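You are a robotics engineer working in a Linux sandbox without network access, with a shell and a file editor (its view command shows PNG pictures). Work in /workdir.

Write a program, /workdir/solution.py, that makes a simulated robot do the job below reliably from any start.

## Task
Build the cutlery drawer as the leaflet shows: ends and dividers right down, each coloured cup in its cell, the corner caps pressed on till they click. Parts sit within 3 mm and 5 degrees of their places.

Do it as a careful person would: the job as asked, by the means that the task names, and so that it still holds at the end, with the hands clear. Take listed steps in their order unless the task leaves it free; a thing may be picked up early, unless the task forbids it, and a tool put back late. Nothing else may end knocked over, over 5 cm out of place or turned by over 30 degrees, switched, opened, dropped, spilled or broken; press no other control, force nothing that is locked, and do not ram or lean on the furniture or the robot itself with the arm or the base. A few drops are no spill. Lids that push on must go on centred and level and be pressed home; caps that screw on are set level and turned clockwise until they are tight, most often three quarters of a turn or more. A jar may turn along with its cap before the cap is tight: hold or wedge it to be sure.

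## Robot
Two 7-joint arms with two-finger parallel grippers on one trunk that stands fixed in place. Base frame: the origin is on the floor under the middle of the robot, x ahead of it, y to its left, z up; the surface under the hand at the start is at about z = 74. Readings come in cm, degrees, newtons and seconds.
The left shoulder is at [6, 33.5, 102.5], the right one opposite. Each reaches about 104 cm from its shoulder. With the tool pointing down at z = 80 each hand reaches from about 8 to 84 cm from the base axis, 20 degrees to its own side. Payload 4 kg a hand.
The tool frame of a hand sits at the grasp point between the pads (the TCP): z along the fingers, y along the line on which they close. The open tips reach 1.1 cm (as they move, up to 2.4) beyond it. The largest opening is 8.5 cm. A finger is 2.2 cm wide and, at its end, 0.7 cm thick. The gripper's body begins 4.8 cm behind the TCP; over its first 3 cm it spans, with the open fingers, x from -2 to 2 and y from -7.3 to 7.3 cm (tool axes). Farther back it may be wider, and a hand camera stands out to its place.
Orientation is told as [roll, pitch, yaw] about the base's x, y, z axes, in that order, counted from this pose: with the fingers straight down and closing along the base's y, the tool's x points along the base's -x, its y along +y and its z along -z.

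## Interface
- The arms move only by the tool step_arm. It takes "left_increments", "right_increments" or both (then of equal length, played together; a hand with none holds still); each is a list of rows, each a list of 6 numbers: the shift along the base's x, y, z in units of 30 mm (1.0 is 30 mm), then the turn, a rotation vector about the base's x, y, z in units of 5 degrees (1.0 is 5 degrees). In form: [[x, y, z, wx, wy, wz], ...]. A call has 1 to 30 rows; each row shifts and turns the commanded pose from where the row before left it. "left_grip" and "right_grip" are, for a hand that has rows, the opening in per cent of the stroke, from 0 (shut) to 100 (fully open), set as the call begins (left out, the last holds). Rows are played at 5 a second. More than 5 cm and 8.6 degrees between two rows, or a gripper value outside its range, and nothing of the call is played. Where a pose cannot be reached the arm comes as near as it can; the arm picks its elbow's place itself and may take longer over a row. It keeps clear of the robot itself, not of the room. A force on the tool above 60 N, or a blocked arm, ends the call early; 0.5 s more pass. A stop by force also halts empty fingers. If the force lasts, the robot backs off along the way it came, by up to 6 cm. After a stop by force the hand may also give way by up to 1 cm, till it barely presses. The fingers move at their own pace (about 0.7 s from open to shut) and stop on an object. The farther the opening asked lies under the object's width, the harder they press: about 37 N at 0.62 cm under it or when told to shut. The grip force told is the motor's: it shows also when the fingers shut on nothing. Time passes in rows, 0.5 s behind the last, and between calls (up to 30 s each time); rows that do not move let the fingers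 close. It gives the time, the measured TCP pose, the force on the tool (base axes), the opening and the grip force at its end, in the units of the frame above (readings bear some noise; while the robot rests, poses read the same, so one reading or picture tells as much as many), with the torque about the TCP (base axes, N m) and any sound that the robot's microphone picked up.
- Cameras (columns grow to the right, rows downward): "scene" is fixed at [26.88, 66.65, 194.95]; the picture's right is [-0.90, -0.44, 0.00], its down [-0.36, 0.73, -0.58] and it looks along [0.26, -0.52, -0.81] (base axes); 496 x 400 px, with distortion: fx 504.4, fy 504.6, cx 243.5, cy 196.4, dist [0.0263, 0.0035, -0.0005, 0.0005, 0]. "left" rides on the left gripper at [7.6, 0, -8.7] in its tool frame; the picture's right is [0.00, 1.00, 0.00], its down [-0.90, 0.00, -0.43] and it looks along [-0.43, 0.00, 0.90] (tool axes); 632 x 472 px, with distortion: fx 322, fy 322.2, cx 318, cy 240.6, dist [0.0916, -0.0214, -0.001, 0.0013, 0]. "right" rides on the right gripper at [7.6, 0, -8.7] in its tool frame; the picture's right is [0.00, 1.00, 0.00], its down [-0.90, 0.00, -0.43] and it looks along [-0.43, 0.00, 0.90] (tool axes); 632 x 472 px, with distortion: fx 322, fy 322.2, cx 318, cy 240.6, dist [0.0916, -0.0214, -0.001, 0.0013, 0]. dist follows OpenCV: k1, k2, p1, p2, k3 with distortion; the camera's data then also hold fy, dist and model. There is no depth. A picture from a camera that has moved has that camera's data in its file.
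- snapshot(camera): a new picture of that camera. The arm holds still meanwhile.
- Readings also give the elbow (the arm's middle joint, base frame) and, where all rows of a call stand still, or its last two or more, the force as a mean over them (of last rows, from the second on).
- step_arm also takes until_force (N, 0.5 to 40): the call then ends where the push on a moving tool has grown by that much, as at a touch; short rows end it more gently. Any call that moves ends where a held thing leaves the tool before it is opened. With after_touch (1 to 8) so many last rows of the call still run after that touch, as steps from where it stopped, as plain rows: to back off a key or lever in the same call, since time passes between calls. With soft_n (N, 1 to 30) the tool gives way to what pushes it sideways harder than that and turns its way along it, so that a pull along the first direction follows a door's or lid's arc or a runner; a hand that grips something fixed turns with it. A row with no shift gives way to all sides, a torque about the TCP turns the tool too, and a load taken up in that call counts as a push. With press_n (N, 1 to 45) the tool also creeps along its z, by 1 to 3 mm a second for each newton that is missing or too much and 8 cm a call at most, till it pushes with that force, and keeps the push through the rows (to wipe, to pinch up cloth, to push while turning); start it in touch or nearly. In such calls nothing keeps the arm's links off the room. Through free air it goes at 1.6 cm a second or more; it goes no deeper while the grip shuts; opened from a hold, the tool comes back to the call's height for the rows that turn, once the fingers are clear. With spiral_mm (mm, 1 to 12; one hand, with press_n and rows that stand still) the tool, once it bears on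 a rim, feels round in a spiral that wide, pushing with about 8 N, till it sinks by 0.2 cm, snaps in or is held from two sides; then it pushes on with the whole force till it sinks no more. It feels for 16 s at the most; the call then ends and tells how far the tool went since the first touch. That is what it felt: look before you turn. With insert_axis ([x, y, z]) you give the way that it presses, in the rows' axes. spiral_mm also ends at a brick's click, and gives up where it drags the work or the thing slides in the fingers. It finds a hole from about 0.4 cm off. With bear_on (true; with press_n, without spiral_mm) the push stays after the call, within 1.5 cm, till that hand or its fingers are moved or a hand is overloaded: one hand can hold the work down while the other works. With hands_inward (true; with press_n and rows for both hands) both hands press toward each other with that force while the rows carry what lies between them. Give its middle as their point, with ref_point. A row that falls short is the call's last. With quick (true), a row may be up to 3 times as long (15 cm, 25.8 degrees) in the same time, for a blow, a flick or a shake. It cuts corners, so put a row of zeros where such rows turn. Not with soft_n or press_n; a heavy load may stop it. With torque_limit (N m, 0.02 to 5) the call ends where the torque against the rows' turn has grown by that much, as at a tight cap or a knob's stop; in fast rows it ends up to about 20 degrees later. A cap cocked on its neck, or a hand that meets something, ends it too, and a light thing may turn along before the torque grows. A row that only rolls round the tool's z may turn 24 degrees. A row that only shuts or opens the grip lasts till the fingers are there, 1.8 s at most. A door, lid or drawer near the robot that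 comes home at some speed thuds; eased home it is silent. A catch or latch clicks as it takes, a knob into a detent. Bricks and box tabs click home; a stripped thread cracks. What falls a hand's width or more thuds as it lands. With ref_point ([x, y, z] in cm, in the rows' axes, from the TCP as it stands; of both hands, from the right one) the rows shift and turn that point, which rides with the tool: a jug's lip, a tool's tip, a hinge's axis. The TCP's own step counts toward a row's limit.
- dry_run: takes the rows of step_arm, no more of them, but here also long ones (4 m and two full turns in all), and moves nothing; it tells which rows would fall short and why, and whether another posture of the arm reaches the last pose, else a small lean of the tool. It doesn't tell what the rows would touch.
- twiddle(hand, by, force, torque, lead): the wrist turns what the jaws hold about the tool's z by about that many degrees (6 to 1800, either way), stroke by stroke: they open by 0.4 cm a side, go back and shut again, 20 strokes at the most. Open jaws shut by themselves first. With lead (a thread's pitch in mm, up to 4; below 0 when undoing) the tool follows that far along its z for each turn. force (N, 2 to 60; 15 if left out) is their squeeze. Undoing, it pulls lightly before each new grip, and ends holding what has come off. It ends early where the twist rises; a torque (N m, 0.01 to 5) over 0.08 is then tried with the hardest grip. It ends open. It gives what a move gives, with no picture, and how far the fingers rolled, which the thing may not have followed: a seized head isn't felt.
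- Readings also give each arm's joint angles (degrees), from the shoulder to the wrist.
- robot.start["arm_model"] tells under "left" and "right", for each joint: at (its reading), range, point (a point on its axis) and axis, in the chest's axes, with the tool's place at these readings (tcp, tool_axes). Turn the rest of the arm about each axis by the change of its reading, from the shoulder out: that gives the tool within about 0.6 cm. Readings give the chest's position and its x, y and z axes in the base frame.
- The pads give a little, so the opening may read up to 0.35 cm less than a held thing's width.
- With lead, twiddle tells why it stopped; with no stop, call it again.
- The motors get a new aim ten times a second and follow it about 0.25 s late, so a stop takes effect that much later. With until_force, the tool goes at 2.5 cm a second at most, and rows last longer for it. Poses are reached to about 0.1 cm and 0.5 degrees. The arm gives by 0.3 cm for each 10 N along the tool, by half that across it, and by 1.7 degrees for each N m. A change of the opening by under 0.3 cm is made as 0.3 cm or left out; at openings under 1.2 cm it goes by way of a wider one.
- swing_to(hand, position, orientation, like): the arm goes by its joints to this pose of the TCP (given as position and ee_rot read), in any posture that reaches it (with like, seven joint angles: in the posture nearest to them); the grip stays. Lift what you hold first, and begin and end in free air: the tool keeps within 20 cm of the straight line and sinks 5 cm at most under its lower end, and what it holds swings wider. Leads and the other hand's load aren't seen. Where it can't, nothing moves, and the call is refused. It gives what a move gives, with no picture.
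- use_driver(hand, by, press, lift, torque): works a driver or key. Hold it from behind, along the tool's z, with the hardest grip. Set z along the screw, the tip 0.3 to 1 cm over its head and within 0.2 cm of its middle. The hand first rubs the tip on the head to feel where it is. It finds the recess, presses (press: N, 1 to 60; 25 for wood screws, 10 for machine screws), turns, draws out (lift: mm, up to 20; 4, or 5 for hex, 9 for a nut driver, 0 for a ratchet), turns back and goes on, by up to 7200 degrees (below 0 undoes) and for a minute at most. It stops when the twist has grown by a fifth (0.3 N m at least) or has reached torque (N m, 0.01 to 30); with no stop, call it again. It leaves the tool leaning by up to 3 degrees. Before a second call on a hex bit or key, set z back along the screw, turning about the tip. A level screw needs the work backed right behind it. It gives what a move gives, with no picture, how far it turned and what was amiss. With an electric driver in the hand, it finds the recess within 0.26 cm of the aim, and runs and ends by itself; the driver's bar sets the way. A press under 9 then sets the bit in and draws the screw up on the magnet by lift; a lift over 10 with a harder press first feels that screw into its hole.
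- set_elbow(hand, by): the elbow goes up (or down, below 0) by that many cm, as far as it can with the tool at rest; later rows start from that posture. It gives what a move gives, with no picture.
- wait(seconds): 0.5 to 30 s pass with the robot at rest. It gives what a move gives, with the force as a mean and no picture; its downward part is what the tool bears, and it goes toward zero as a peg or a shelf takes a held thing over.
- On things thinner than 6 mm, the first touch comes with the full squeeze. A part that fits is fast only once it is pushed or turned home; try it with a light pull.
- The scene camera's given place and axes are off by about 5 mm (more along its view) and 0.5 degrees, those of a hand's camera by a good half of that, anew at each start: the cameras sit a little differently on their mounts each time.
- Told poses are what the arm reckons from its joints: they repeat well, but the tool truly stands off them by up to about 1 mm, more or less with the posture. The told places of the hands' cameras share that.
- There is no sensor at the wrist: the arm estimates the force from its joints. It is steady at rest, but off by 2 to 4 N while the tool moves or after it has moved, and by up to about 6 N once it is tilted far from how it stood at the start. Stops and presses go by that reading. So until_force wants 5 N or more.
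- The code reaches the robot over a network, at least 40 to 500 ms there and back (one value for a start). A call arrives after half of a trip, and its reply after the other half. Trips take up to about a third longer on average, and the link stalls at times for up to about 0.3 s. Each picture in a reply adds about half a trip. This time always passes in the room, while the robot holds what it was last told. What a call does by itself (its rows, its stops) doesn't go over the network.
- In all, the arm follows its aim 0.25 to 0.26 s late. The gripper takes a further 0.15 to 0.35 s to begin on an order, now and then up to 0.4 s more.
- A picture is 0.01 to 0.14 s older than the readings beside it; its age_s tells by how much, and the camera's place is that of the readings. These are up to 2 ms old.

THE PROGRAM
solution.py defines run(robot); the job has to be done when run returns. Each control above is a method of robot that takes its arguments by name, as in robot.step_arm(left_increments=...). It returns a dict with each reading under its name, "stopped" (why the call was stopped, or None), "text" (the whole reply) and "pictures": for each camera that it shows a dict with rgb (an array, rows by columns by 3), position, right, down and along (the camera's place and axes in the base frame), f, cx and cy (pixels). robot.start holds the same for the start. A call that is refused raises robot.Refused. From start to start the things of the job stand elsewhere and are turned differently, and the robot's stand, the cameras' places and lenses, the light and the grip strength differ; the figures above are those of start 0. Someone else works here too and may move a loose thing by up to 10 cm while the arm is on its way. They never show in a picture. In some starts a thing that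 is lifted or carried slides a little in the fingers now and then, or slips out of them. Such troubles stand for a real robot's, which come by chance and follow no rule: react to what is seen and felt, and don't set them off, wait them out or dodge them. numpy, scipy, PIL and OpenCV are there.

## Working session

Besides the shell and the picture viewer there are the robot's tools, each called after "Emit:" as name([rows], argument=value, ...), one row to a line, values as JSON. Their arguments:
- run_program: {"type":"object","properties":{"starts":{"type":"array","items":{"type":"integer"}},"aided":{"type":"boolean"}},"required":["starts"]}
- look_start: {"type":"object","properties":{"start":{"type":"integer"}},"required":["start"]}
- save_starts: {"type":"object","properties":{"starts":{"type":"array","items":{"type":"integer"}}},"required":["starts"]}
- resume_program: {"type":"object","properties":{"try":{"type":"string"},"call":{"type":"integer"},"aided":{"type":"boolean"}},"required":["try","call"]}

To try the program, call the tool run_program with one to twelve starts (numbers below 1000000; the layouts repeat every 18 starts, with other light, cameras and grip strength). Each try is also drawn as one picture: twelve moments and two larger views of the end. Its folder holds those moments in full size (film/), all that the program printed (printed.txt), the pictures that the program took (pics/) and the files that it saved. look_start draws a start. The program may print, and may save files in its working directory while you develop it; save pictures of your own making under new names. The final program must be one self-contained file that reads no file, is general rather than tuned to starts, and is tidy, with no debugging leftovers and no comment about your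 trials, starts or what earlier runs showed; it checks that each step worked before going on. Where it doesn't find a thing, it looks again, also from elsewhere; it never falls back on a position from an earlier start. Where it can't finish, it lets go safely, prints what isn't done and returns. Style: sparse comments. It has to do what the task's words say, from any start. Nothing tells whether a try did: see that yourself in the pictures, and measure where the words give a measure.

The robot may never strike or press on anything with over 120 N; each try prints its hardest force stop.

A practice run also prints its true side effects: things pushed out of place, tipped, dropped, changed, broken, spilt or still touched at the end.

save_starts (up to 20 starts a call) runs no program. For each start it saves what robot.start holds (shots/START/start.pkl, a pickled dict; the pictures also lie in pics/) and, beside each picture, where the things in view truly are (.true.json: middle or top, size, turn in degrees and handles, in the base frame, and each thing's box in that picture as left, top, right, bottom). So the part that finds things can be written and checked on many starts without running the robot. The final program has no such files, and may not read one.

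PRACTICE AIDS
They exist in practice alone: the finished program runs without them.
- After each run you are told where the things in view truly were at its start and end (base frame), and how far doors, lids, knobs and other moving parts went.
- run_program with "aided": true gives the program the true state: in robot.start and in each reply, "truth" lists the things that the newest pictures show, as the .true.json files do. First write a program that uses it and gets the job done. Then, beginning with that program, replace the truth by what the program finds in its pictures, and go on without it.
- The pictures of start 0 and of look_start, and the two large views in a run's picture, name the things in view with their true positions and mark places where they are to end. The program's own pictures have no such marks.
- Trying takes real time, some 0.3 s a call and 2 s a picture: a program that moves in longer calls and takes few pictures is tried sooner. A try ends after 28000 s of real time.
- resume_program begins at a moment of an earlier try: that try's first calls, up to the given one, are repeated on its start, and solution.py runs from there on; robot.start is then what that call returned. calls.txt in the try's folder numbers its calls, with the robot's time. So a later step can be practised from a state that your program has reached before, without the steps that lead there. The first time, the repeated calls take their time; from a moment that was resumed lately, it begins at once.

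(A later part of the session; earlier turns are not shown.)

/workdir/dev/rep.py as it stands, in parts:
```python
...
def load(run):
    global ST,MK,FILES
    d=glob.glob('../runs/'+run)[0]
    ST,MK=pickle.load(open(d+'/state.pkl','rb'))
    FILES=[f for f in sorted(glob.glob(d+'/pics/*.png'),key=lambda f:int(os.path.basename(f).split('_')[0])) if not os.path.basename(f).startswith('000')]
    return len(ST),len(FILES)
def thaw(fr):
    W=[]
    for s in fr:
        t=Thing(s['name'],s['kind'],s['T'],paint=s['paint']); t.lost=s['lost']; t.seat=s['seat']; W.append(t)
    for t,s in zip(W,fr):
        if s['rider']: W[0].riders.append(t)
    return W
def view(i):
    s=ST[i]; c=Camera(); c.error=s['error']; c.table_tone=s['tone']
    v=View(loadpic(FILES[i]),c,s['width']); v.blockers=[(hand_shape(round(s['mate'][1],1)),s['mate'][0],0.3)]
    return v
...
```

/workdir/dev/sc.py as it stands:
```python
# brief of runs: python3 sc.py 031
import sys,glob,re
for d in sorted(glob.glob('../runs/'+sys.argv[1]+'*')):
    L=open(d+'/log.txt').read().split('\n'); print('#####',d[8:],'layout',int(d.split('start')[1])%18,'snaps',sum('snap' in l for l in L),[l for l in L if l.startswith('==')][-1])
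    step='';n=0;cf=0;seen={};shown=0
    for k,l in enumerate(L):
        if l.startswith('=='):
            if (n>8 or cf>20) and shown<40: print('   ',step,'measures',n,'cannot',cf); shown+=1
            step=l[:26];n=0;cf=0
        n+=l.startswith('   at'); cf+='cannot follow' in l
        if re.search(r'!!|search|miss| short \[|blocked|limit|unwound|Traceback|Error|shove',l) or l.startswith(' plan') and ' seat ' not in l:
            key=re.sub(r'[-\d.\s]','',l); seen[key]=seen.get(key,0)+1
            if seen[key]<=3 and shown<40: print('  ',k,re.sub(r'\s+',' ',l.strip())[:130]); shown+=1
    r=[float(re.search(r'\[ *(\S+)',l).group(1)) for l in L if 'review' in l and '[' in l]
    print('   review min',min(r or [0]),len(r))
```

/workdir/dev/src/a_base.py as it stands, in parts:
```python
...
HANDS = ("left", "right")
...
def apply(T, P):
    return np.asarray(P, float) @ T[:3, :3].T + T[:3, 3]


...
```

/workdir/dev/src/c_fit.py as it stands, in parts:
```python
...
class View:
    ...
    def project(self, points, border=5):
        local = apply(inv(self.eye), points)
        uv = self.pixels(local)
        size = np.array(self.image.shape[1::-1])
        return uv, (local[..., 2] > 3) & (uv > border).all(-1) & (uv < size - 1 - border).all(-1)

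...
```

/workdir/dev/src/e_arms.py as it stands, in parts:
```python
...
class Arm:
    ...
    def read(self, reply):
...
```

View /workdir/runs/058_start104/film.png

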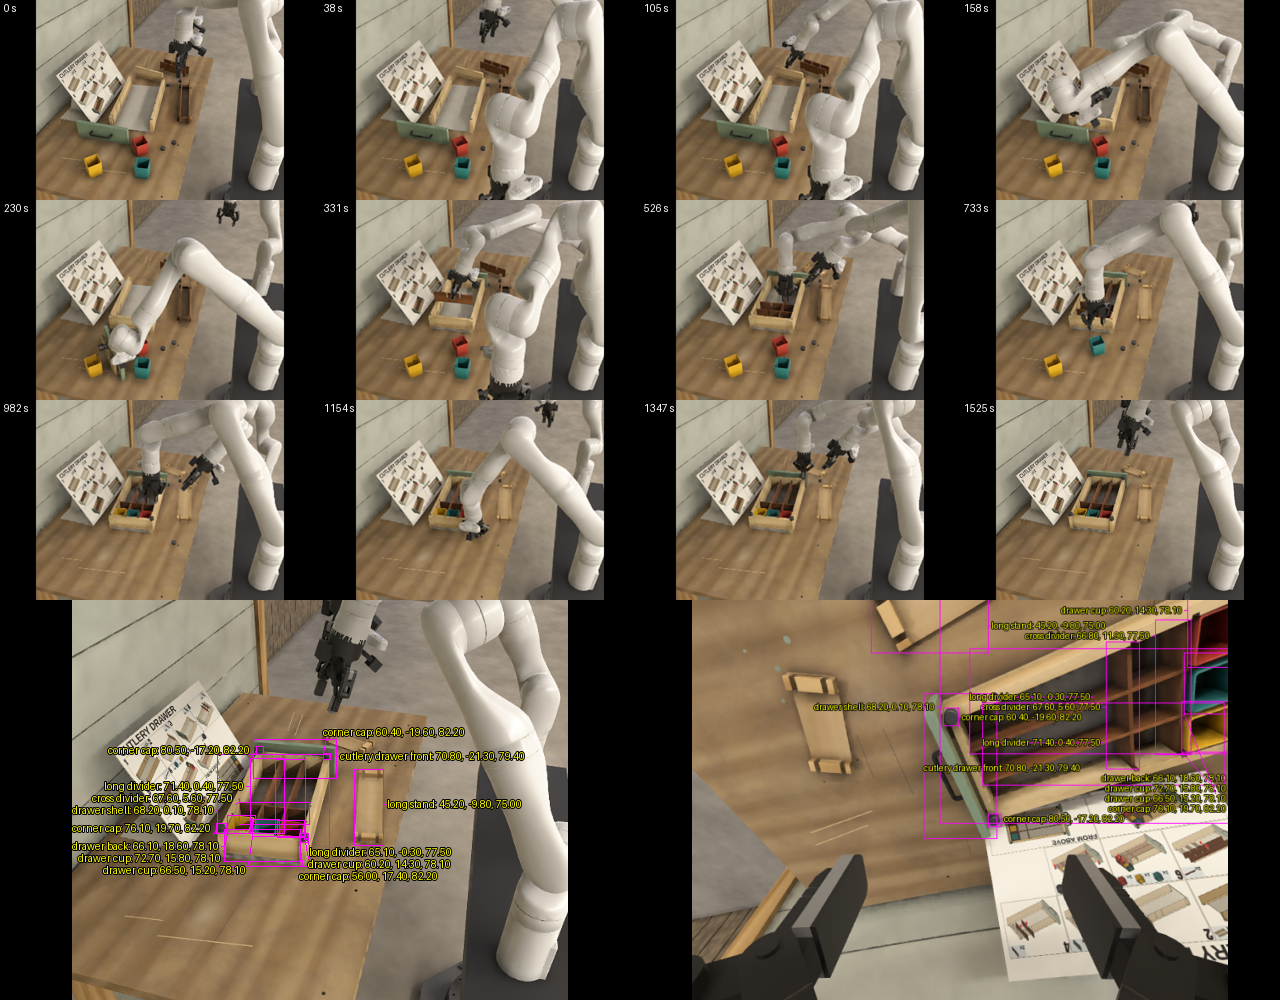

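```bash
cd /workdir/dev; cp ../solution.py sol_058.py; python3 sc.py 058 | cut -c1-130; grep -h -A2 "spiral from" ../runs/058*/log.txt | cut -c1-100; grep -h "^cams" ../runs/058*/log.txt | cut -c1-34 | sort | uniq -c
```

```text
##### 058_start101 layout 11 snaps 4 == 12 a corner cap clock 1023.9 cpu 273
   19 plan the back 6.33 right table 1.2 [ 68. -28. 74.]
   review min 17.4 13
##### 058_start102 layout 12 snaps 4 == 12 a corner cap clock 1015.8 cpu 272
   19 plan the back 5.53 right table 1.2 [ 56. -28. 74.]
   review min 23.06 13
##### 058_start103 layout 13 snaps 4 == 13 a corner cap clock 1112.1 cpu 331
   19 plan the back 5.37 right table 1.2 [ 48. -32. 74.]
   150 !! the long divider slipped out
   153 search 95 6 long divider 0.96 [40.6 -2.69 77.27] -86.84 0.14
   197 unwound right [-58.9 21.4 -3.9 88.6 1.5 70.1 9.7]
   review min 15.16 13
##### 058_start104 layout 14 snaps 4 == 15 a corner cap clock 1370.0 cpu 335
   39 plan the front 9.37 left table 1.6 [68. 40. 74.]
   175 !! the teal cup slipped out
   177 search 122 5 teal cup 0.78 [58.48 31.88 77.29] 130.65 0.01
   243 !! the corner cap is not where it was
   245 search 162 6 corner cap 0.93 [42.18 14.9 74.62] -9.33 0.0
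   253 !! the corner cap slipped out
   255 search 170 6 corner cap 0.88 [52.81 20.42 74.62] -9.0 0.0
   review min 22.56 13
##### 058_start105 layout 15 snaps 4 == 13 a corner cap clock 1244.8 cpu 295
   19 plan the back 6.05 right table 1.2 [ 72. -32. 74.]
   46 plan the front 5.24 left table 1.6 [68. 32. 74.]
   161 plan the teal cup 4.44 left table 5.6 [52. 20. 74.]
   255 !! the corner cap is not where it was
   257 search 167 5 corner cap 0.88 [ 51.48 -36.67 74.66] 9.78 0.0
   review min 18.68 13
##### 058_start106 layout 16 snaps 4 == 12 a corner cap clock 1094.2 cpu 273
   19 plan the back 8.84 right table 1.2 [ 56. -32. 74.]
   152 plan the teal cup 4.95 left table 5.6 [52. 20. 74.]
   review min 17.8 13
##### 058_start107 layout 17 snaps 4 == 14 a corner cap clock 1397.1 cpu 374
   19 plan the back 4.69 right table 1.2 [ 48. -48. 74.]
   26 !! the back slipped out
   28 search 18 5 back 0.92 [ 65.13 -40.93 77.33] -88.61 179.99
   29 plan the back 4.74 right table 1.2 [ 52. -56. 74.]
   167 !! the teal cup slipped out
   169 search 118 6 teal cup 0.96 [57.38 14.98 76.71] 53.67 89.99
   170 plan the teal cup 7.65 left table 5.5 [48. 20. 76.8]
   176 search 126 6 teal cup 0.96 [44.76 20.56 76.75] 80.0 88.86
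   194 unwound right [-58.7 21.2 -3.6 88.8 1.3 70.1 9.8]
   212 plan the yellow cup 5.43 left table 5.6 [48. 20. 74.]
   362 unwound right [-58.8 21.2 -4. 88.9 1.6 69.9 9.8]
   review min 18.58 13
##### 058_start108 layout 0 snaps 4 == 14 a corner cap clock 1249.8 cpu 302
   19 plan the back 6.09 right table 1.2 [ 72. -40. 74.]
   159 !! the teal cup has slid too far in the fingers
   161 plan the teal cup 6.03 right table 5.6 [ 76. -40. 74.]
   181 plan the yellow cup 4.73 left table 5.6 [56. 24. 74.]
   213 !! the red cup slipped out
   215 search 140 5 red cup 0.8 [64.7 36.74 77.29] -2.71 0.01
   review min 23.45 13
##### 058_start109 layout 1 snaps 4 == 13 a corner cap clock 1190.7 cpu 339
   19 plan the back 4.84 right table 1.2 [ 52. -24. 74.]
    == 0 the back clock 55.9 c measures 5 cannot 38
   233 !! the red cup is not where it was
   235 search 138 5 red cup 0.74 [58.45 36.73 77.29] 88.84 0.01
   236 search 143 10 red cup 0.7 [58.44 36.77 77.29] -1.66 0.01
   review min 20.51 13
##### 058_start110 layout 2 snaps 4 == 12 a corner cap clock 993.0 cpu 267
   review min 18.96 13
##### 058_start111 layout 3 snaps 4 == 13 a corner cap clock 1246.3 cpu 302
   66 !! the cross divider slipped out
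   68 search 46 5 cross divider 0.95 [ 64.39 -48.1 77.26] 33.27 7.92
   291 unwound right [-58.5 21.2 -3.3 89. 1.1 69.8 10.1]
   review min 17.56 13
##### 058_start112 layout 4 snaps 4 == 13 a corner cap clock 1101.0 cpu 291
   151 !! the teal cup has slid too far in the fingers
   153 plan the teal cup 3.99 right table 5.6 [52. 16. 74.]
   review min 18.3 13
   spiral from 0.37
    right 1083.6 stopped in row 4 (right hand): it sank and bears again, or is held from two sides; 
   cap at 0.01 0.01 0.29
--
   spiral from 0.34
    right 1092.6 stopped in row 4 (right hand): it sank and bears again, or is held from two sides; 
   cap at -0.05 -0.05 0.55
--
   spiral from 0.31
   cap at -0.01 -0.01 0.42
   seen 158 shell [ 61.25 -14.79  73.98] 79.33 0.88
      1 cams ('red', 'teal', 'yellow') [ar
     11 cams ('teal', 'yellow', 'red') [ar
```

```bash
cd /workdir/runs; grep -H "^cams (" */log.txt | sed 's/ \[array.*//' | awk -F: '{print $2}' | sort | uniq -c; grep -H "^cams (" */log.txt | grep -v "('teal', 'yellow', 'red')" | cut -c1-70; grep -H "^cams (" *start{14,32,68,86}/log.txt 2>/dev/null | cut -c1-70; grep "found leaflet\|found shell" 058_start104/log.txt *start86/log.txt *start68/log.txt; ls 058_start104/pics | head -30; cat ../dev/q5.py; cat ../dev/rep.py
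```

```text
      1 cams ('red', 'teal', 'yellow')
     94 cams ('teal', 'yellow', 'red')
058_start104/log.txt:cams ('red', 'teal', 'yellow') [array([-0.1 , -0.
033_start68/log.txt:cams ('teal', 'yellow', 'red') [array([ 0.03, -0.2
034_start68/log.txt:cams ('teal', 'yellow', 'red') [array([ 0.03, -0.2
047_start86/log.txt:cams ('teal', 'yellow', 'red') [array([ 0.15,  0.2
058_start104/log.txt:found shell [68.15  0.09 74.03] 96.75 0.91
058_start104/log.txt:found leaflet [87.48  0.83 73.77] -85.76 0.47
047_start86/log.txt:found shell [68.15  0.07 74.02] 96.79 0.91
047_start86/log.txt:found leaflet [84.49  0.89 74.68] -90.98 0.79
033_start68/log.txt:found shell [68.18  0.05 74.03] 96.79 0.89
033_start68/log.txt:found leaflet [84.51  0.79 74.76] -90.88 0.9
034_start68/log.txt:found shell [68.18  0.06 74.04] 96.81 0.9
034_start68/log.txt:found leaflet [84.54  0.82 74.74] -90.93 0.86
000_left.json
000_left.png
000_right.json
000_right.png
000_scene.json
000_scene.png
006_left.json
006_left.png
010_left.json
010_left.png
014_left.json
014_left.png
018_left.json
018_left.png
021_left.json
021_left.png
025_left.json
025_left.png
031_right.json
031_right.png
034_right.json
034_right.png
038_right.json
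038_right.png
042_right.json
042_right.png
045_right.json
045_right.png
049_right.json
049_right.png
# whole pictures: q5.py "[(run,i),...]"
exec(open('rep.py').read())
ims=[]
for run,i in eval(sys.argv[1]):
    load(run); im=np.ascontiguousarray(view(i).picture['rgb'].astype(np.uint8)[::-1,::-1]); cv2.putText(im,f'{run} {i}',(5,20),0,0.7,(255,0,0),2); ims.append(im)
while len(ims)%3: ims.append(ims[0]*0)
cv2.imwrite('../pics/z.png',np.vstack([np.hstack(ims[i:i+3]) for i in range(0,len(ims),3)])[...,::-1])
exec(open('off.py').read())
def load(run):
    global ST,MK,FILES
    d=glob.glob('../runs/'+run)[0]
    ST,MK=pickle.load(open(d+'/state.pkl','rb'))
    FILES=[f for f in sorted(glob.glob(d+'/pics/*.png'),key=lambda f:int(os.path.basename(f).split('_')[0])) if not os.path.basename(f).startswith('000')]
    return len(ST),len(FILES)
def thaw(fr):
    W=[]
    for s in fr:
        t=Thing(s['name'],s['kind'],s['T'],paint=s['paint']); t.lost=s['lost']; t.seat=s['seat']; W.append(t)
    for t,s in zip(W,fr):
        if s['rider']: W[0].riders.append(t)
    return W
def view(i):
    s=ST[i]; c=Camera(); c.error=s['error']; c.table_tone=s['tone']
    v=View(loadpic(FILES[i]),c,s['width']); v.blockers=[(hand_shape(round(s['mate'][1],1)),s['mate'][0],0.3)]
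    return v
def crop(v,things,scene,at,size=150,scale=3):
    im=overlay(v,things,scene,scale)[::-1,::-1]; u=(v.project(np.array([at]))[0][0]*scale).astype(int); h=int(size*scale/2)
    im=cv2.copyMakeBorder(im,h,h,h,h,cv2.BORDER_CONSTANT); u=np.clip(u,0,(632*scale-1,472*scale-1)).astype(int)
    return np.ascontiguousarray(im[u[1]:u[1]+2*h,u[0]:u[0]+2*h][::-1,::-1])
```

```bash
cd /workdir/dev; cat off.py | head -40; cat > z3.py <<'E'
exec(open('rep.py').read())
load('058_start104')
W=thaw(MK[0]['things']); leaf=W[1]
ims=[]
cams={a:c for a,c in zip(HANDS,MK[0]['cams'])}
for i in range(12):
    v=view(i); v.camera.error,v.camera.table_tone=cams[ST[i]['hand']]
    im=np.ascontiguousarray(v.picture['rgb'].astype(np.uint8))
    P=apply(leaf.T,np.vstack([np.linspace(a,b,30) for a,b in zip(leaf.shape.corners[[0,4,5,1]],leaf.shape.corners[[4,5,1,0]])]))
    P=np.r_[P,apply(leaf.T,[(15,0,z) for z in (6.2,4.55,2.9)])]
    uv,ins=v.project(P)
    if ins.sum()<25: continue
    for p in uv[ins]: cv2.circle(im,(int(p[0]),int(p[1])),2,(255,0,255),-1)
    cv2.putText(im,str(i),(5,20),0,0.7,(255,0,0),2); ims.append(im)
ims=ims[:6]
while len(ims)%2: ims.append(ims[0]*0)
cv2.imwrite('../pics/z.png',np.vstack([np.hstack(ims[i:i+2]) for i in range(0,len(ims),2)])[...,::-1])
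E
python3 z3.py; grep -h "found leaflet" ../runs/0[345]*/log.txt | awk '{print $NF}' | sort -n | head -20 | tr '\n' ' '
```

```text
# offline helpers: exec the sources, load survey data with truth
import os
os.environ['OMP_NUM_THREADS']='1'; os.environ['OPENBLAS_NUM_THREADS']='1'
import glob
exec(''.join(open(f).read() for f in ['src/a_base.py','dbghead.py']+sorted(glob.glob('src/[b-z]_*.py'))))
exec(open('dbg.py').read())
cv2.setNumThreads(1)
KIND={'drawer shell':'shell','drawer back':'back','cutlery drawer front':'front','cross divider':'cross','long divider':'long','drawer cup':'cup','corner cap':'cap','long stand':'long stand','short stand':'short stand'}
SURVEYS=sorted(glob.glob('../runs/01[89]_*')+glob.glob('../runs/020_*'),key=lambda d:int(d.split('start')[1])%18)
def truth(layout):
    th={}
    for f in sorted(glob.glob(f'../shots/{layout}/pics/*.true.json')):
        for t in json.load(open(f))['things']: th[(t['name'],tuple(t['centre']))]=t
    out=[]
    for a in th.values():
        k=KIND[a['name']]; T=standing(a['centre'][0],a['centre'][1],a['yaw'],a['foot_top_z'][0])
        if k=='front': T=T@shift(2.9)
        out.append(Thing(k,k,T))
    return out
def survey_views(d,first=1):
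    cams={h:Camera() for h in HANDS}; vs=[]
    for f in sorted(glob.glob(d+'/pics/*.png')):
        h=f.split('_')[-1][:-4]
        if h=='scene' or int(os.path.basename(f)[:3])<first: continue
        vs.append(View(loadpic(f),cams[h],8.5)); vs[-1].file=f
        if not cams[h].error.any(): find_pads(vs[-1]); fit(vs[-1:],[],reaches=(3,2),calibrate=True)
    return vs[:8] if first else vs[:10]
0.47 0.55 0.63 0.76 0.79 0.79 0.8 0.81 0.83 0.84 0.85 0.85 0.85 0.85 0.86 0.86 0.86 0.86 0.86 0.86 
```

View /workdir/pics/z.png

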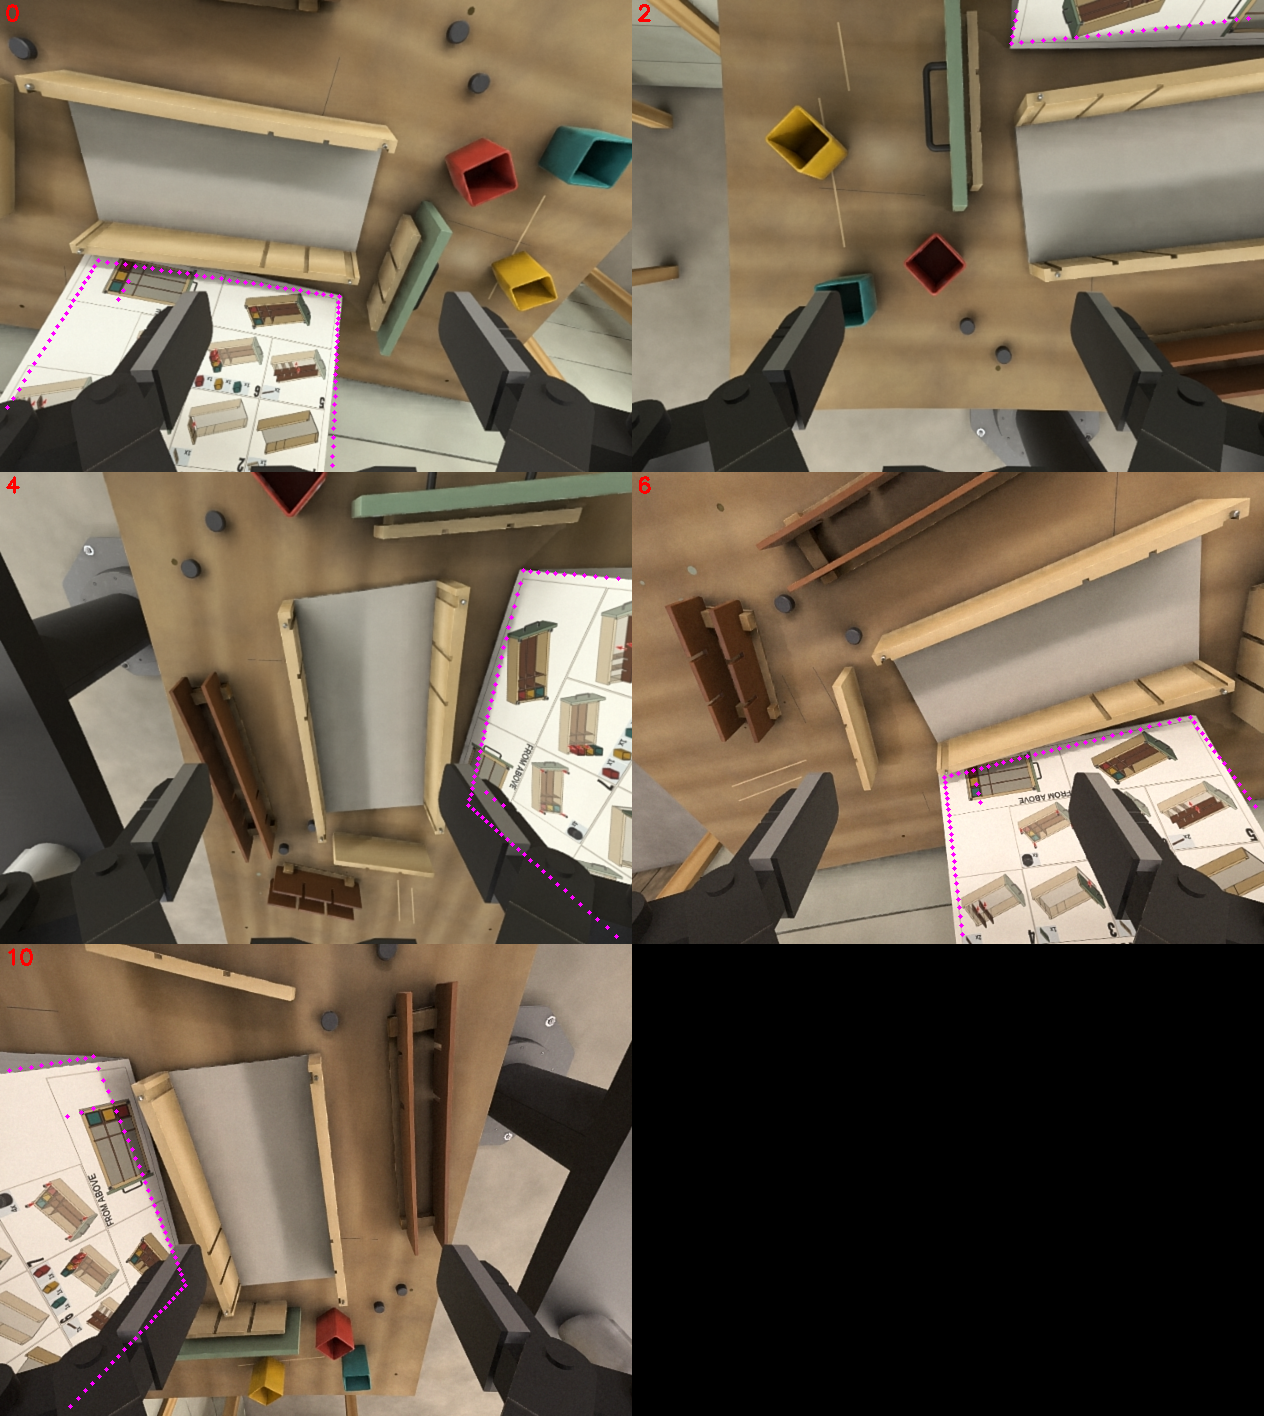

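```bash
cd /workdir/dev; cat mk.sh; wc -l src/*; cat z3.py; cat sub.py; ls /workdir /workdir/dev
```

```text
#!/bin/sh
cd /workdir/dev; (cat src/a_base.py dbghead.py; for f in src/[b-z]_*.py; do echo; echo; cat $f; done; [ -n "$1" ] && cat $1) > ../solution.py; python3 -c "import ast;ast.parse(open('../solution.py').read())"
    92 src/a_base.py
   203 src/b_shapes.py
   272 src/c_fit.py
   398 src/d_find.py
   358 src/e_arms.py
   253 src/f_plan.py
   598 src/g_job.py
  2174 total
exec(open('rep.py').read())
load('058_start104')
W=thaw(MK[0]['things']); leaf=W[1]
ims=[]
cams={a:c for a,c in zip(HANDS,MK[0]['cams'])}
for i in range(12):
    v=view(i); v.camera.error,v.camera.table_tone=cams[ST[i]['hand']]
    im=np.ascontiguousarray(v.picture['rgb'].astype(np.uint8))
    P=apply(leaf.T,np.vstack([np.linspace(a,b,30) for a,b in zip(leaf.shape.corners[[0,4,5,1]],leaf.shape.corners[[4,5,1,0]])]))
    P=np.r_[P,apply(leaf.T,[(15,0,z) for z in (6.2,4.55,2.9)])]
    uv,ins=v.project(P)
    if ins.sum()<25: continue
    for p in uv[ins]: cv2.circle(im,(int(p[0]),int(p[1])),2,(255,0,255),-1)
    cv2.putText(im,str(i),(5,20),0,0.7,(255,0,0),2); ims.append(im)
ims=ims[:6]
while len(ims)%2: ims.append(ims[0]*0)
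cv2.imwrite('../pics/z.png',np.vstack([np.hstack(ims[i:i+2]) for i in range(0,len(ims),2)])[...,::-1])
def sub(f,a,b):
    s=open(f).read(); assert s.count(a)==1,(f,s.count(a),a); open(f,'w').write(s.replace(a,b))
def between_marks(f,a,z,b):
    s=open(f).read(); i=s.index(a); j=s.index(z,i) if z else len(s); open(f,'w').write(s[:i]+b+s[j:])
A,B,C,D,E,F,G=['src/'+n+'.py' for n in 'a_base b_shapes c_fit d_find e_arms f_plan g_job'.split()]
/workdir:
dev
pics
runs
shots
solution.py
start0

/workdir/dev:
b_cap.py
b_one.py
b_press.py
bend.py
c1.py
d1.py
d2.py
d3.py
dbg.py
dbghead.py
e1.py
e10.py
e11.py
e2.py
e3.py
e4.py
e5.py
e6.py
e7.py
e8.py
e9.py
ed1.py
ed2.py
ed3.py
ed4.py
ed5.py
fit0.py
fit8.pkl
geo.py
h1.py
h2.py
h3.py
h4.py
j1.py
lib0.py
log.txt
m1.py
m2.py
m3.py
m4.py
mk.sh
mont.py
o1.py
o2.py
off.py
q1.py
q2.py
q3.py
q4.py
q5.py
r1.py
r2.py
r3.py
rep.py
res.py
sc.py
sol_052.py
sol_058.py
src
sub.py
sv.py
sv2.py
sv3.py
sv4.py
sv5.py
t1.py
t10.py
t11.py
t12.py
t2.py
t3.py
t4.py
t5.py
t6.py
t7.py
t8.py
t9.py
tail_drop.py
tail_dry.py
tail_inj.py
tail_rake.py
tail_res.py
tail_sw.py
v1.py
x_core.py
y.py
y2.py
z1.py
z2.py
z3.py
```

```bash
cd /workdir/dev; cat src/a_base.py src/b_shapes.py dbghead.py
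```

```text
"""Builds the cutlery drawer: finds the parts with the hand cameras, fits their edges and sets them in."""
import collections
import contextlib
import copy
import functools
import itertools

import cv2
import numpy as np
from scipy.optimize import minimize
from scipy.spatial.transform import Rotation

X, Y, Z = np.eye(3)
DOWN = np.diag([-1.0, 1.0, -1.0])
HANDS = ("left", "right")
TABLE = 74.0


def rot(vec):
    return cv2.Rodrigues(np.radians(np.asarray(vec, float)))[0]


def rotvec(R):
    return Rotation.from_matrix(R).as_rotvec(degrees=True)


def pose(p=(0, 0, 0), R=None):
    T = np.eye(4)
    T[:3, 3] = p
    if R is not None:
        T[:3, :3] = R
    return T


def shift(x=0.0, y=0.0, z=0.0):
    return pose((x, y, z))


def raised(T, height):
    return shift(z=height) @ T


def turn(x=0.0, y=0.0, z=0.0):
    return pose(R=rot((x, y, z)))


def standing(x, y, yaw, z=TABLE):
    return pose((x, y, z), rot(Z * yaw))


def inv(T):
    return pose(-T[:3, :3].T @ T[:3, 3], T[:3, :3].T)


def apply(T, P):
    return np.asarray(P, float) @ T[:3, :3].T + T[:3, 3]


def moved(T, step):
    """T shifted by step[:3] and turned about its own origin by step[3:], in the outer axes."""
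    return pose(T[:3, 3] + step[:3], rot(step[3:]) @ T[:3, :3])


def gap(A, B):
    """The step that takes A to B."""
    return np.r_[B[:3, 3] - A[:3, 3], rotvec(B[:3, :3] @ A[:3, :3].T)]


def yaw_of(T):
    return np.degrees(np.arctan2(T[1, 0], T[0, 0]))


def tilt_of(T):
    return np.degrees(np.arccos(np.clip(T[2, 2], -1, 1)))


def norm(v):
    return float(np.linalg.norm(v))


def unit(v):
    return v / np.maximum(np.linalg.norm(v, axis=-1, keepdims=True), 1e-9)


def wrap(angle, period=360.0):
    return (angle + period / 2) % period - period / 2


def other(hand):
    return "left" if hand == "right" else "right"


# ---------------------------------------------------------------- shapes (cm; z up from the foot)

class Shape:
    """Boxes that fill a thing, and points along its edges with the normals of the two faces that meet there."""

    def __init__(self, boxes, edges=()):
        self.boxes = np.array(boxes, float).reshape(-1, 3, 2)
        self.lo, self.hi = self.boxes[:, :, 0].min(0), self.boxes[:, :, 1].max(0)
        self.edges = list(edges)
        if self.edges:
            self.points, self.dirs, self.normals, self.radii, self.weights = map(np.array, zip(*self.edges))
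        skin = []
        for box in self.boxes:
            step = np.clip(np.prod(np.ptp(box, axis=1)) ** (1 / 3) / 4, 0.5, 2.0)
            axes = [np.linspace(a, b, int((b - a) / step) + 2) for a, b in box]
            grid = np.stack(np.meshgrid(*axes), -1).reshape(-1, 3)
            skin.append(grid[((grid == box[:, 0]) | (grid == box[:, 1])).any(1)])
        self.skin = np.vstack(skin)
        self.middle = (self.lo + self.hi) / 2
        self.corners = np.array(list(itertools.product(*zip(self.lo, self.hi))))

    def distance(self, points):
        d = np.maximum(self.boxes[:, :, 0] - points[:, None], points[:, None] - self.boxes[:, :, 1])
        return (np.linalg.norm(np.maximum(d, 0), axis=2) + np.minimum(d.max(2), 0)).min(1)

    def hides(self, points, eye, pad):
        d = eye - points
        d = np.where(np.abs(d) < 1e-9, 1e-9, d)[:, None]
        a = (self.boxes[:, :, 0] - pad - points[:, None]) / d
        b = (self.boxes[:, :, 1] + pad - points[:, None]) / d
        enter, leave = np.minimum(a, b).max(2), np.maximum(a, b).min(2)
        return ((leave > np.maximum(enter, 0)) & (enter < 1)).any(1)


def edge(a, b, n1, n2, radius=0.0, weight=1.0, step=0.4):
    a, b = np.array(a, float), np.array(b, float)
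    count = max(1, int(norm(b - a) / step))
    return [(a + (b - a) * (i + 0.5) / count, (b - a) / norm(b - a), (n1, n2), radius, weight) for i in range(count)]


def carved(adds, cuts=(), bevel=0.07, edges=(), boxes=()):
    """The shape of some boxes less others."""
    adds, cuts = [np.reshape(np.array(b, float), (-1, 3, 2)) for b in (adds, cuts)]
    ticks = [np.unique(np.round(np.r_[adds[:, a], cuts[:, a]], 4)) for a in range(3)]
    full = np.zeros([len(t) + 1 for t in ticks], int)
    for value, group in ((1, adds), (0, cuts)):
        for box in group:
            full[tuple(slice(*(np.searchsorted(ticks[a], box[a] - 1e-3) + 1)) for a in range(3))] = value
    edges, boxes = list(edges), list(boxes)
    for a, b, c in ((0, 1, 2), (1, 2, 0), (2, 0, 1)):
        A, B, C = np.eye(3)[[a, b, c]]
        for j, k in itertools.product(range(len(ticks[b])), range(len(ticks[c]))):
            at = 0
            for cells, run in itertools.groupby(map(tuple, full.transpose(a, b, c)[:, j:j + 2, k:k + 2].reshape(-1, 4))):
                length = len(list(run))
                if sum(cells) % 2:
                    convex = sum(cells) == 1
                    odd = cells.index(int(convex))
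                    sign = 1 if convex else -1
                    base = B * ticks[b][j] + C * ticks[c][k]
                    edges += edge(base + A * ticks[a][at - 1], base + A * ticks[a][at + length - 1],
                                  B * sign * (1 - odd // 2 * 2), C * sign * (1 - odd % 2 * 2),
                                  bevel * convex, 1.0 if convex else 0.3)
                at += length
    left = full.copy()
    for low in np.argwhere(full):
        if left[tuple(low)]:
            high = low + 1
            for a in (0, 2, 1):
                while full[tuple(map(slice, low, high + np.eye(3, dtype=int)[a]))].all():
                    high[a] += 1
            left[tuple(map(slice, low, high))] = 0
            boxes.append([(ticks[a][low[a] - 1], ticks[a][high[a] - 1]) for a in range(3)])
    return Shape([np.reshape(b, (3, 2)) for b in boxes], edges)


def both_x(x0, x1, *rest):
    return [(x0, x1, *rest), (-x1, -x0, *rest)]


def both_y(x0, x1, y0, y1, z0, z1):
    return [(x0, x1, y0, y1, z0, z1), (x0, x1, -y1, -y0, z0, z1)]


def ring(radius, z, slopes, weight=1.0, count=24):
    """A circle between two faces whose normals rise by these angles."""
    outs = [rot(Z * 360 * i / count) @ X for i in range(count)]
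    return [(out * radius + Z * z, np.cross(Z, out), [out * np.cos(a) + Z * np.sin(a) for a in np.radians(slopes)], 0, weight)
            for out in outs]


def rod(a, b, radius, step):
    """The two outlines of a cylinder: one normal of zero marks them."""
    return sum((edge(a, b, Z * side, Z * 0, radius, 1.0, step) for side in (1, -1)), [])


def discs(radius, z0, z1):
    return [(-radius * np.cos(a), radius * np.cos(a), -radius * np.sin(a), radius * np.sin(a), z0, z1)
            for a in np.radians((15, 35, 55, 75))]


def cup_shape(top=2.8, foot=2.68, height=6.6, wall=0.25, corner=0.42, lip=0.11):
    edges, boxes = [], []
    for k in range(4):
        R = rot(Z * 90 * k)
        u, v = R @ X, R @ Y
        for half, z, normals, weight in ((top, height, (u, Z), 1.0), (top - wall, height, (-u, Z), 0.4),
                                         (foot, 0.0, (u, -Z), 0.5)):
            edges += edge(u * half - v * 2.1 + Z * z, u * half + v * 2.1 + Z * z, *normals, lip, weight, 0.3)
        edges += edge((u + v) * foot + Z * 0.2, (u + v) * top + Z * (height - 0.1), u, v, corner, 0.7)
    for z0, z1 in ((0, 2.2), (2.2, 4.4), (4.4, height)):
        half = foot + (top - foot) * z0 / height - 0.05
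        boxes += both_x(half - wall + 0.12, half, 0.2 - half, half - 0.2, z0, z1)
        boxes += both_y(0.2 - half, half - 0.2, half - wall + 0.12, half, z0, z1)
    return Shape(boxes + [(-2.4, 2.4, -2.4, 2.4, 0, 0.3)], edges)


def cap_shape(radius=1.05, height=1.3, top=0.95, shoulder=1.12, socket=0.27):
    return Shape(discs(top - 0.02, 0, height - 0.05),
                 ring(top, height, (90, 27)) + ring(radius, shoulder, (27, 0), 0.6) + ring(radius, 0, (0, -90), 0.6)
                 + ring(socket, 0, (-90, -90), 1.0, 12) + rod(Z * 0.1, Z * shoulder, radius, 0.15))


def stand_shape(half):
    return carved([(-half, half, -3.6, 3.6, 0, 0.5)] + both_x(half - 2, half, -3.6, 3.6, 0, 2),
                  both_y(-half, half, 1.9, 2.6, 0.5, 2))


def pad_shape(inner=4.27, grey=4.41, outer=4.92, half=1.1, tip=1.1, root=-2.65):
    """The open fingers' pads as their own camera sees them."""
    edges = []
    for s in (1, -1):
        for x, y in ((-half, inner), (half, grey), (half, outer)):
            edges += edge((x, y * s, root + 0.3), (x, y * s, tip - 0.7), X, X, 0, 0.1, 0.15)
        for z in (root, tip - 0.35):
            edges += edge((half, (grey + 0.05) * s, z), (half, (outer - 0.05) * s, z), X, X, 0, 0.1, 0.04)
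        edges += edge((-0.5, inner * s, tip), (0.5, inner * s, tip), X, X, 0, 0.1, 0.15)
    return Shape([(0, 0, 0, 0, 0, 0)], edges)


FLOOR, RIM, GROOVE = 0.8, 7.5, 0.72
CROSS_AT, END_AT, LONG_AT = (5.5, 11.9), 18.6, 3.2
PIN_X, PIN_Y, PIN_TOP = 18.6, 10.1, 8.2
SLOTS = [(x - GROOVE / 2, x + GROOVE / 2) for x in CROSS_AT]
PANEL_GROOVES = both_y(0.2, 0.6, LONG_AT - GROOVE / 2, LONG_AT + GROOVE / 2, 0, 6.7)
PANEL = (-0.6, 0.6, -9.65, 9.65, 0, 6.7)
SHAPES = {
    "shell": carved(both_y(-20, 20, 9.3, 10.8, 0, RIM) + [(-20, 20, -9.3, 9.3, 0, FLOOR)],
                    [box for x0, x1 in SLOTS + [(17.94, 19.26), (-19.26, -17.94)]
                     for box in both_y(x0, x1, 9.3, 9.71, FLOOR, RIM)]),
    "back": carved([PANEL], PANEL_GROOVES),
    "front": carved([PANEL, (-1.5, -0.6, -8, 8, 0, 6.0), (-3.1, -1.5, -12.3, 12.3, 0, 9.2)], PANEL_GROOVES,
                    edges=rod((-5.63, -4, 4.98), (-5.63, 4, 4.98), 0.44, 0.3),
                    boxes=[(-6.0, -5.3, -5, 5, 4.65, 5.3)] + both_y(-5.3, -3.1, 4.4, 5.2, 4.65, 5.3)),
    "cross": carved([(-9.65, 9.65, -0.3, 0.3, 0, 5.5)],
                    both_x(LONG_AT - GROOVE / 2, LONG_AT + GROOVE / 2, -0.3, 0.3, 2.7, 5.5)),
    "long": carved([(-18.35, 18.35, -0.3, 0.3, 0, 5.5)], [(x0, x1, -0.3, 0.3, 0, 2.8) for x0, x1 in SLOTS]),
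    "cup": cup_shape(),
    "cap": cap_shape(),
    "long stand": stand_shape(16.2),
    "short stand": stand_shape(8.2),
    "leaflet": carved([(-20.9, 20.9, 0, 0.3, 0, 30.2)], bevel=0.0),
    "pads": pad_shape(),
}


def dabs(*boxes):
    """Points on the faces of boxes, clear of their edges."""
    points = []
    for box, a in itertools.product(np.reshape(boxes, (-1, 3, 2)), range(3)):
        spans = np.ptp(box, axis=1)
        axes = [np.linspace(*box[i], 2 * int(spans[i] / max(0.6, spans.max() / 12)) + 3)[1::2] for i in range(3)]
        axes[a] = box[a]
        points.append(np.stack(np.meshgrid(*axes), -1).reshape(-1, 3))
    return np.vstack(points)


PAINTED = {"shell": (-17, 17, -8.5, 8.5, FLOOR, FLOOR), "back": PANEL, "front": (-3.1, -1.5, -12.3, 12.3, 0, 9.2),
           "cross": (-9.65, 9.65, -0.3, 0.3, 0, 5.5), "long": (-18.35, 18.35, -0.3, 0.3, 0, 5.5),
           "cup": (-2.7, 2.7, -2.7, 2.7, 0, 6.6), "cap": (-0.7, 0.7, -0.7, 0.7, 0, 1.3)}
DABS = {kind: dabs(box) for kind, box in PAINTED.items()}
SOLIDS = {kind: Shape([box]) for kind, box in PAINTED.items()}
SQUARE = np.array([(x, y, 0) for x in (-1, -0.4, 0.4, 1) for y in (-1, -0.4, 0.4, 1) if abs(x) != abs(y)])
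# points on the rim of a thing's opening, and points within it
MOUTHS = {"cup": (SQUARE * 2.67 + Z * 6.65, SQUARE * 1.8 + Z * 6.65), "cap": (SQUARE * 0.65 - Z * 0.05, SQUARE * (0.12, 0.18, 0) - Z * 0.05)}


def tip_reach(width):
    """How far the fingertips stand out beyond the TCP."""
    return np.sqrt(5.75 ** 2 - (width / 2 - 0.57) ** 2) - 3.3


@functools.lru_cache(None)
def hand_shape(width, camera=True):
    y, z = width / 2, tip_reach(width)
    boxes = (both_y(-1.1, 1.1, y, y + 0.8, z - 3.75, z - 0.25) + both_y(-0.85, 0.85, y, y + 0.8, z - 0.25, z)
             + both_y(-0.8, 0.8, y + 0.8, y + 1.35, z - 3, z - 0.9)
             + both_y(-1.4, 1.4, y + 0.5, y + 2.4, z - 5.2, z - 3) + both_y(-2, 2, y, y + 3.3, -8.5, z - 4.2)
             + [(-2, 2, -y - 0.1, y + 0.1, -8.5, -5.2), (-3, 3, -6.4, 6.4, -10, -6.4), (-4, 4, -4, 4, -14, -8.5),
                (-6.6, -4, -2.2, 2.2, -13.5, -7.8), (-4.6, 4.6, -4.6, 4.6, -34, -14)])
    return Shape(boxes + [(4, 10.5, -2.6, 2.6, -12.5, -7.6), (4, 8, -4.6, 4.6, -18, -13.5)] * camera)


import pickle, time
np.set_printoptions(precision=2, suppress=True, linewidth=200)
def dbg(*a):
    with open('log.txt', 'a') as f: print(*[round(float(x), 2) if isinstance(x, (float, np.floating)) else x for x in a], file=f)
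DEBUG = False
STATES = []
MARKS = []
def freeze(things):
    sh = [t for t in things if t.kind == 'shell']
    return [dict(name=t.name, kind=t.kind, paint=t.paint, T=t.T, lost=t.lost, seat=t.seat, rider=bool(sh) and t in sh[0].riders) for t in things]
def dump(arm):
    STATES.append(dict(hand=arm.hand, things=freeze(arm.things), error=arm.camera.error, tone=arm.camera.table_tone, width=arm.width, mate=(arm.mate.T, arm.mate.width),
                       load=arm.things.index(arm.load) if arm.load else None, hold=arm.hold))
    pickle.dump((STATES, MARKS), open('state.pkl', 'wb'))
def checkpoint(b, step):
    MARKS.append(dict(step=[s is step for s in b.steps].index(True), things=freeze(b.things), cams=[(a.camera.error, a.camera.table_tone) for a in b.arms], spots=b.table, clock=b.arms[0].clock))
    pickle.dump((STATES, MARKS), open('state.pkl', 'wb'))
    dbg('==', len(MARKS) - 1, step.name, 'clock', b.arms[0].clock, 'cpu', round(time.process_time()))
```

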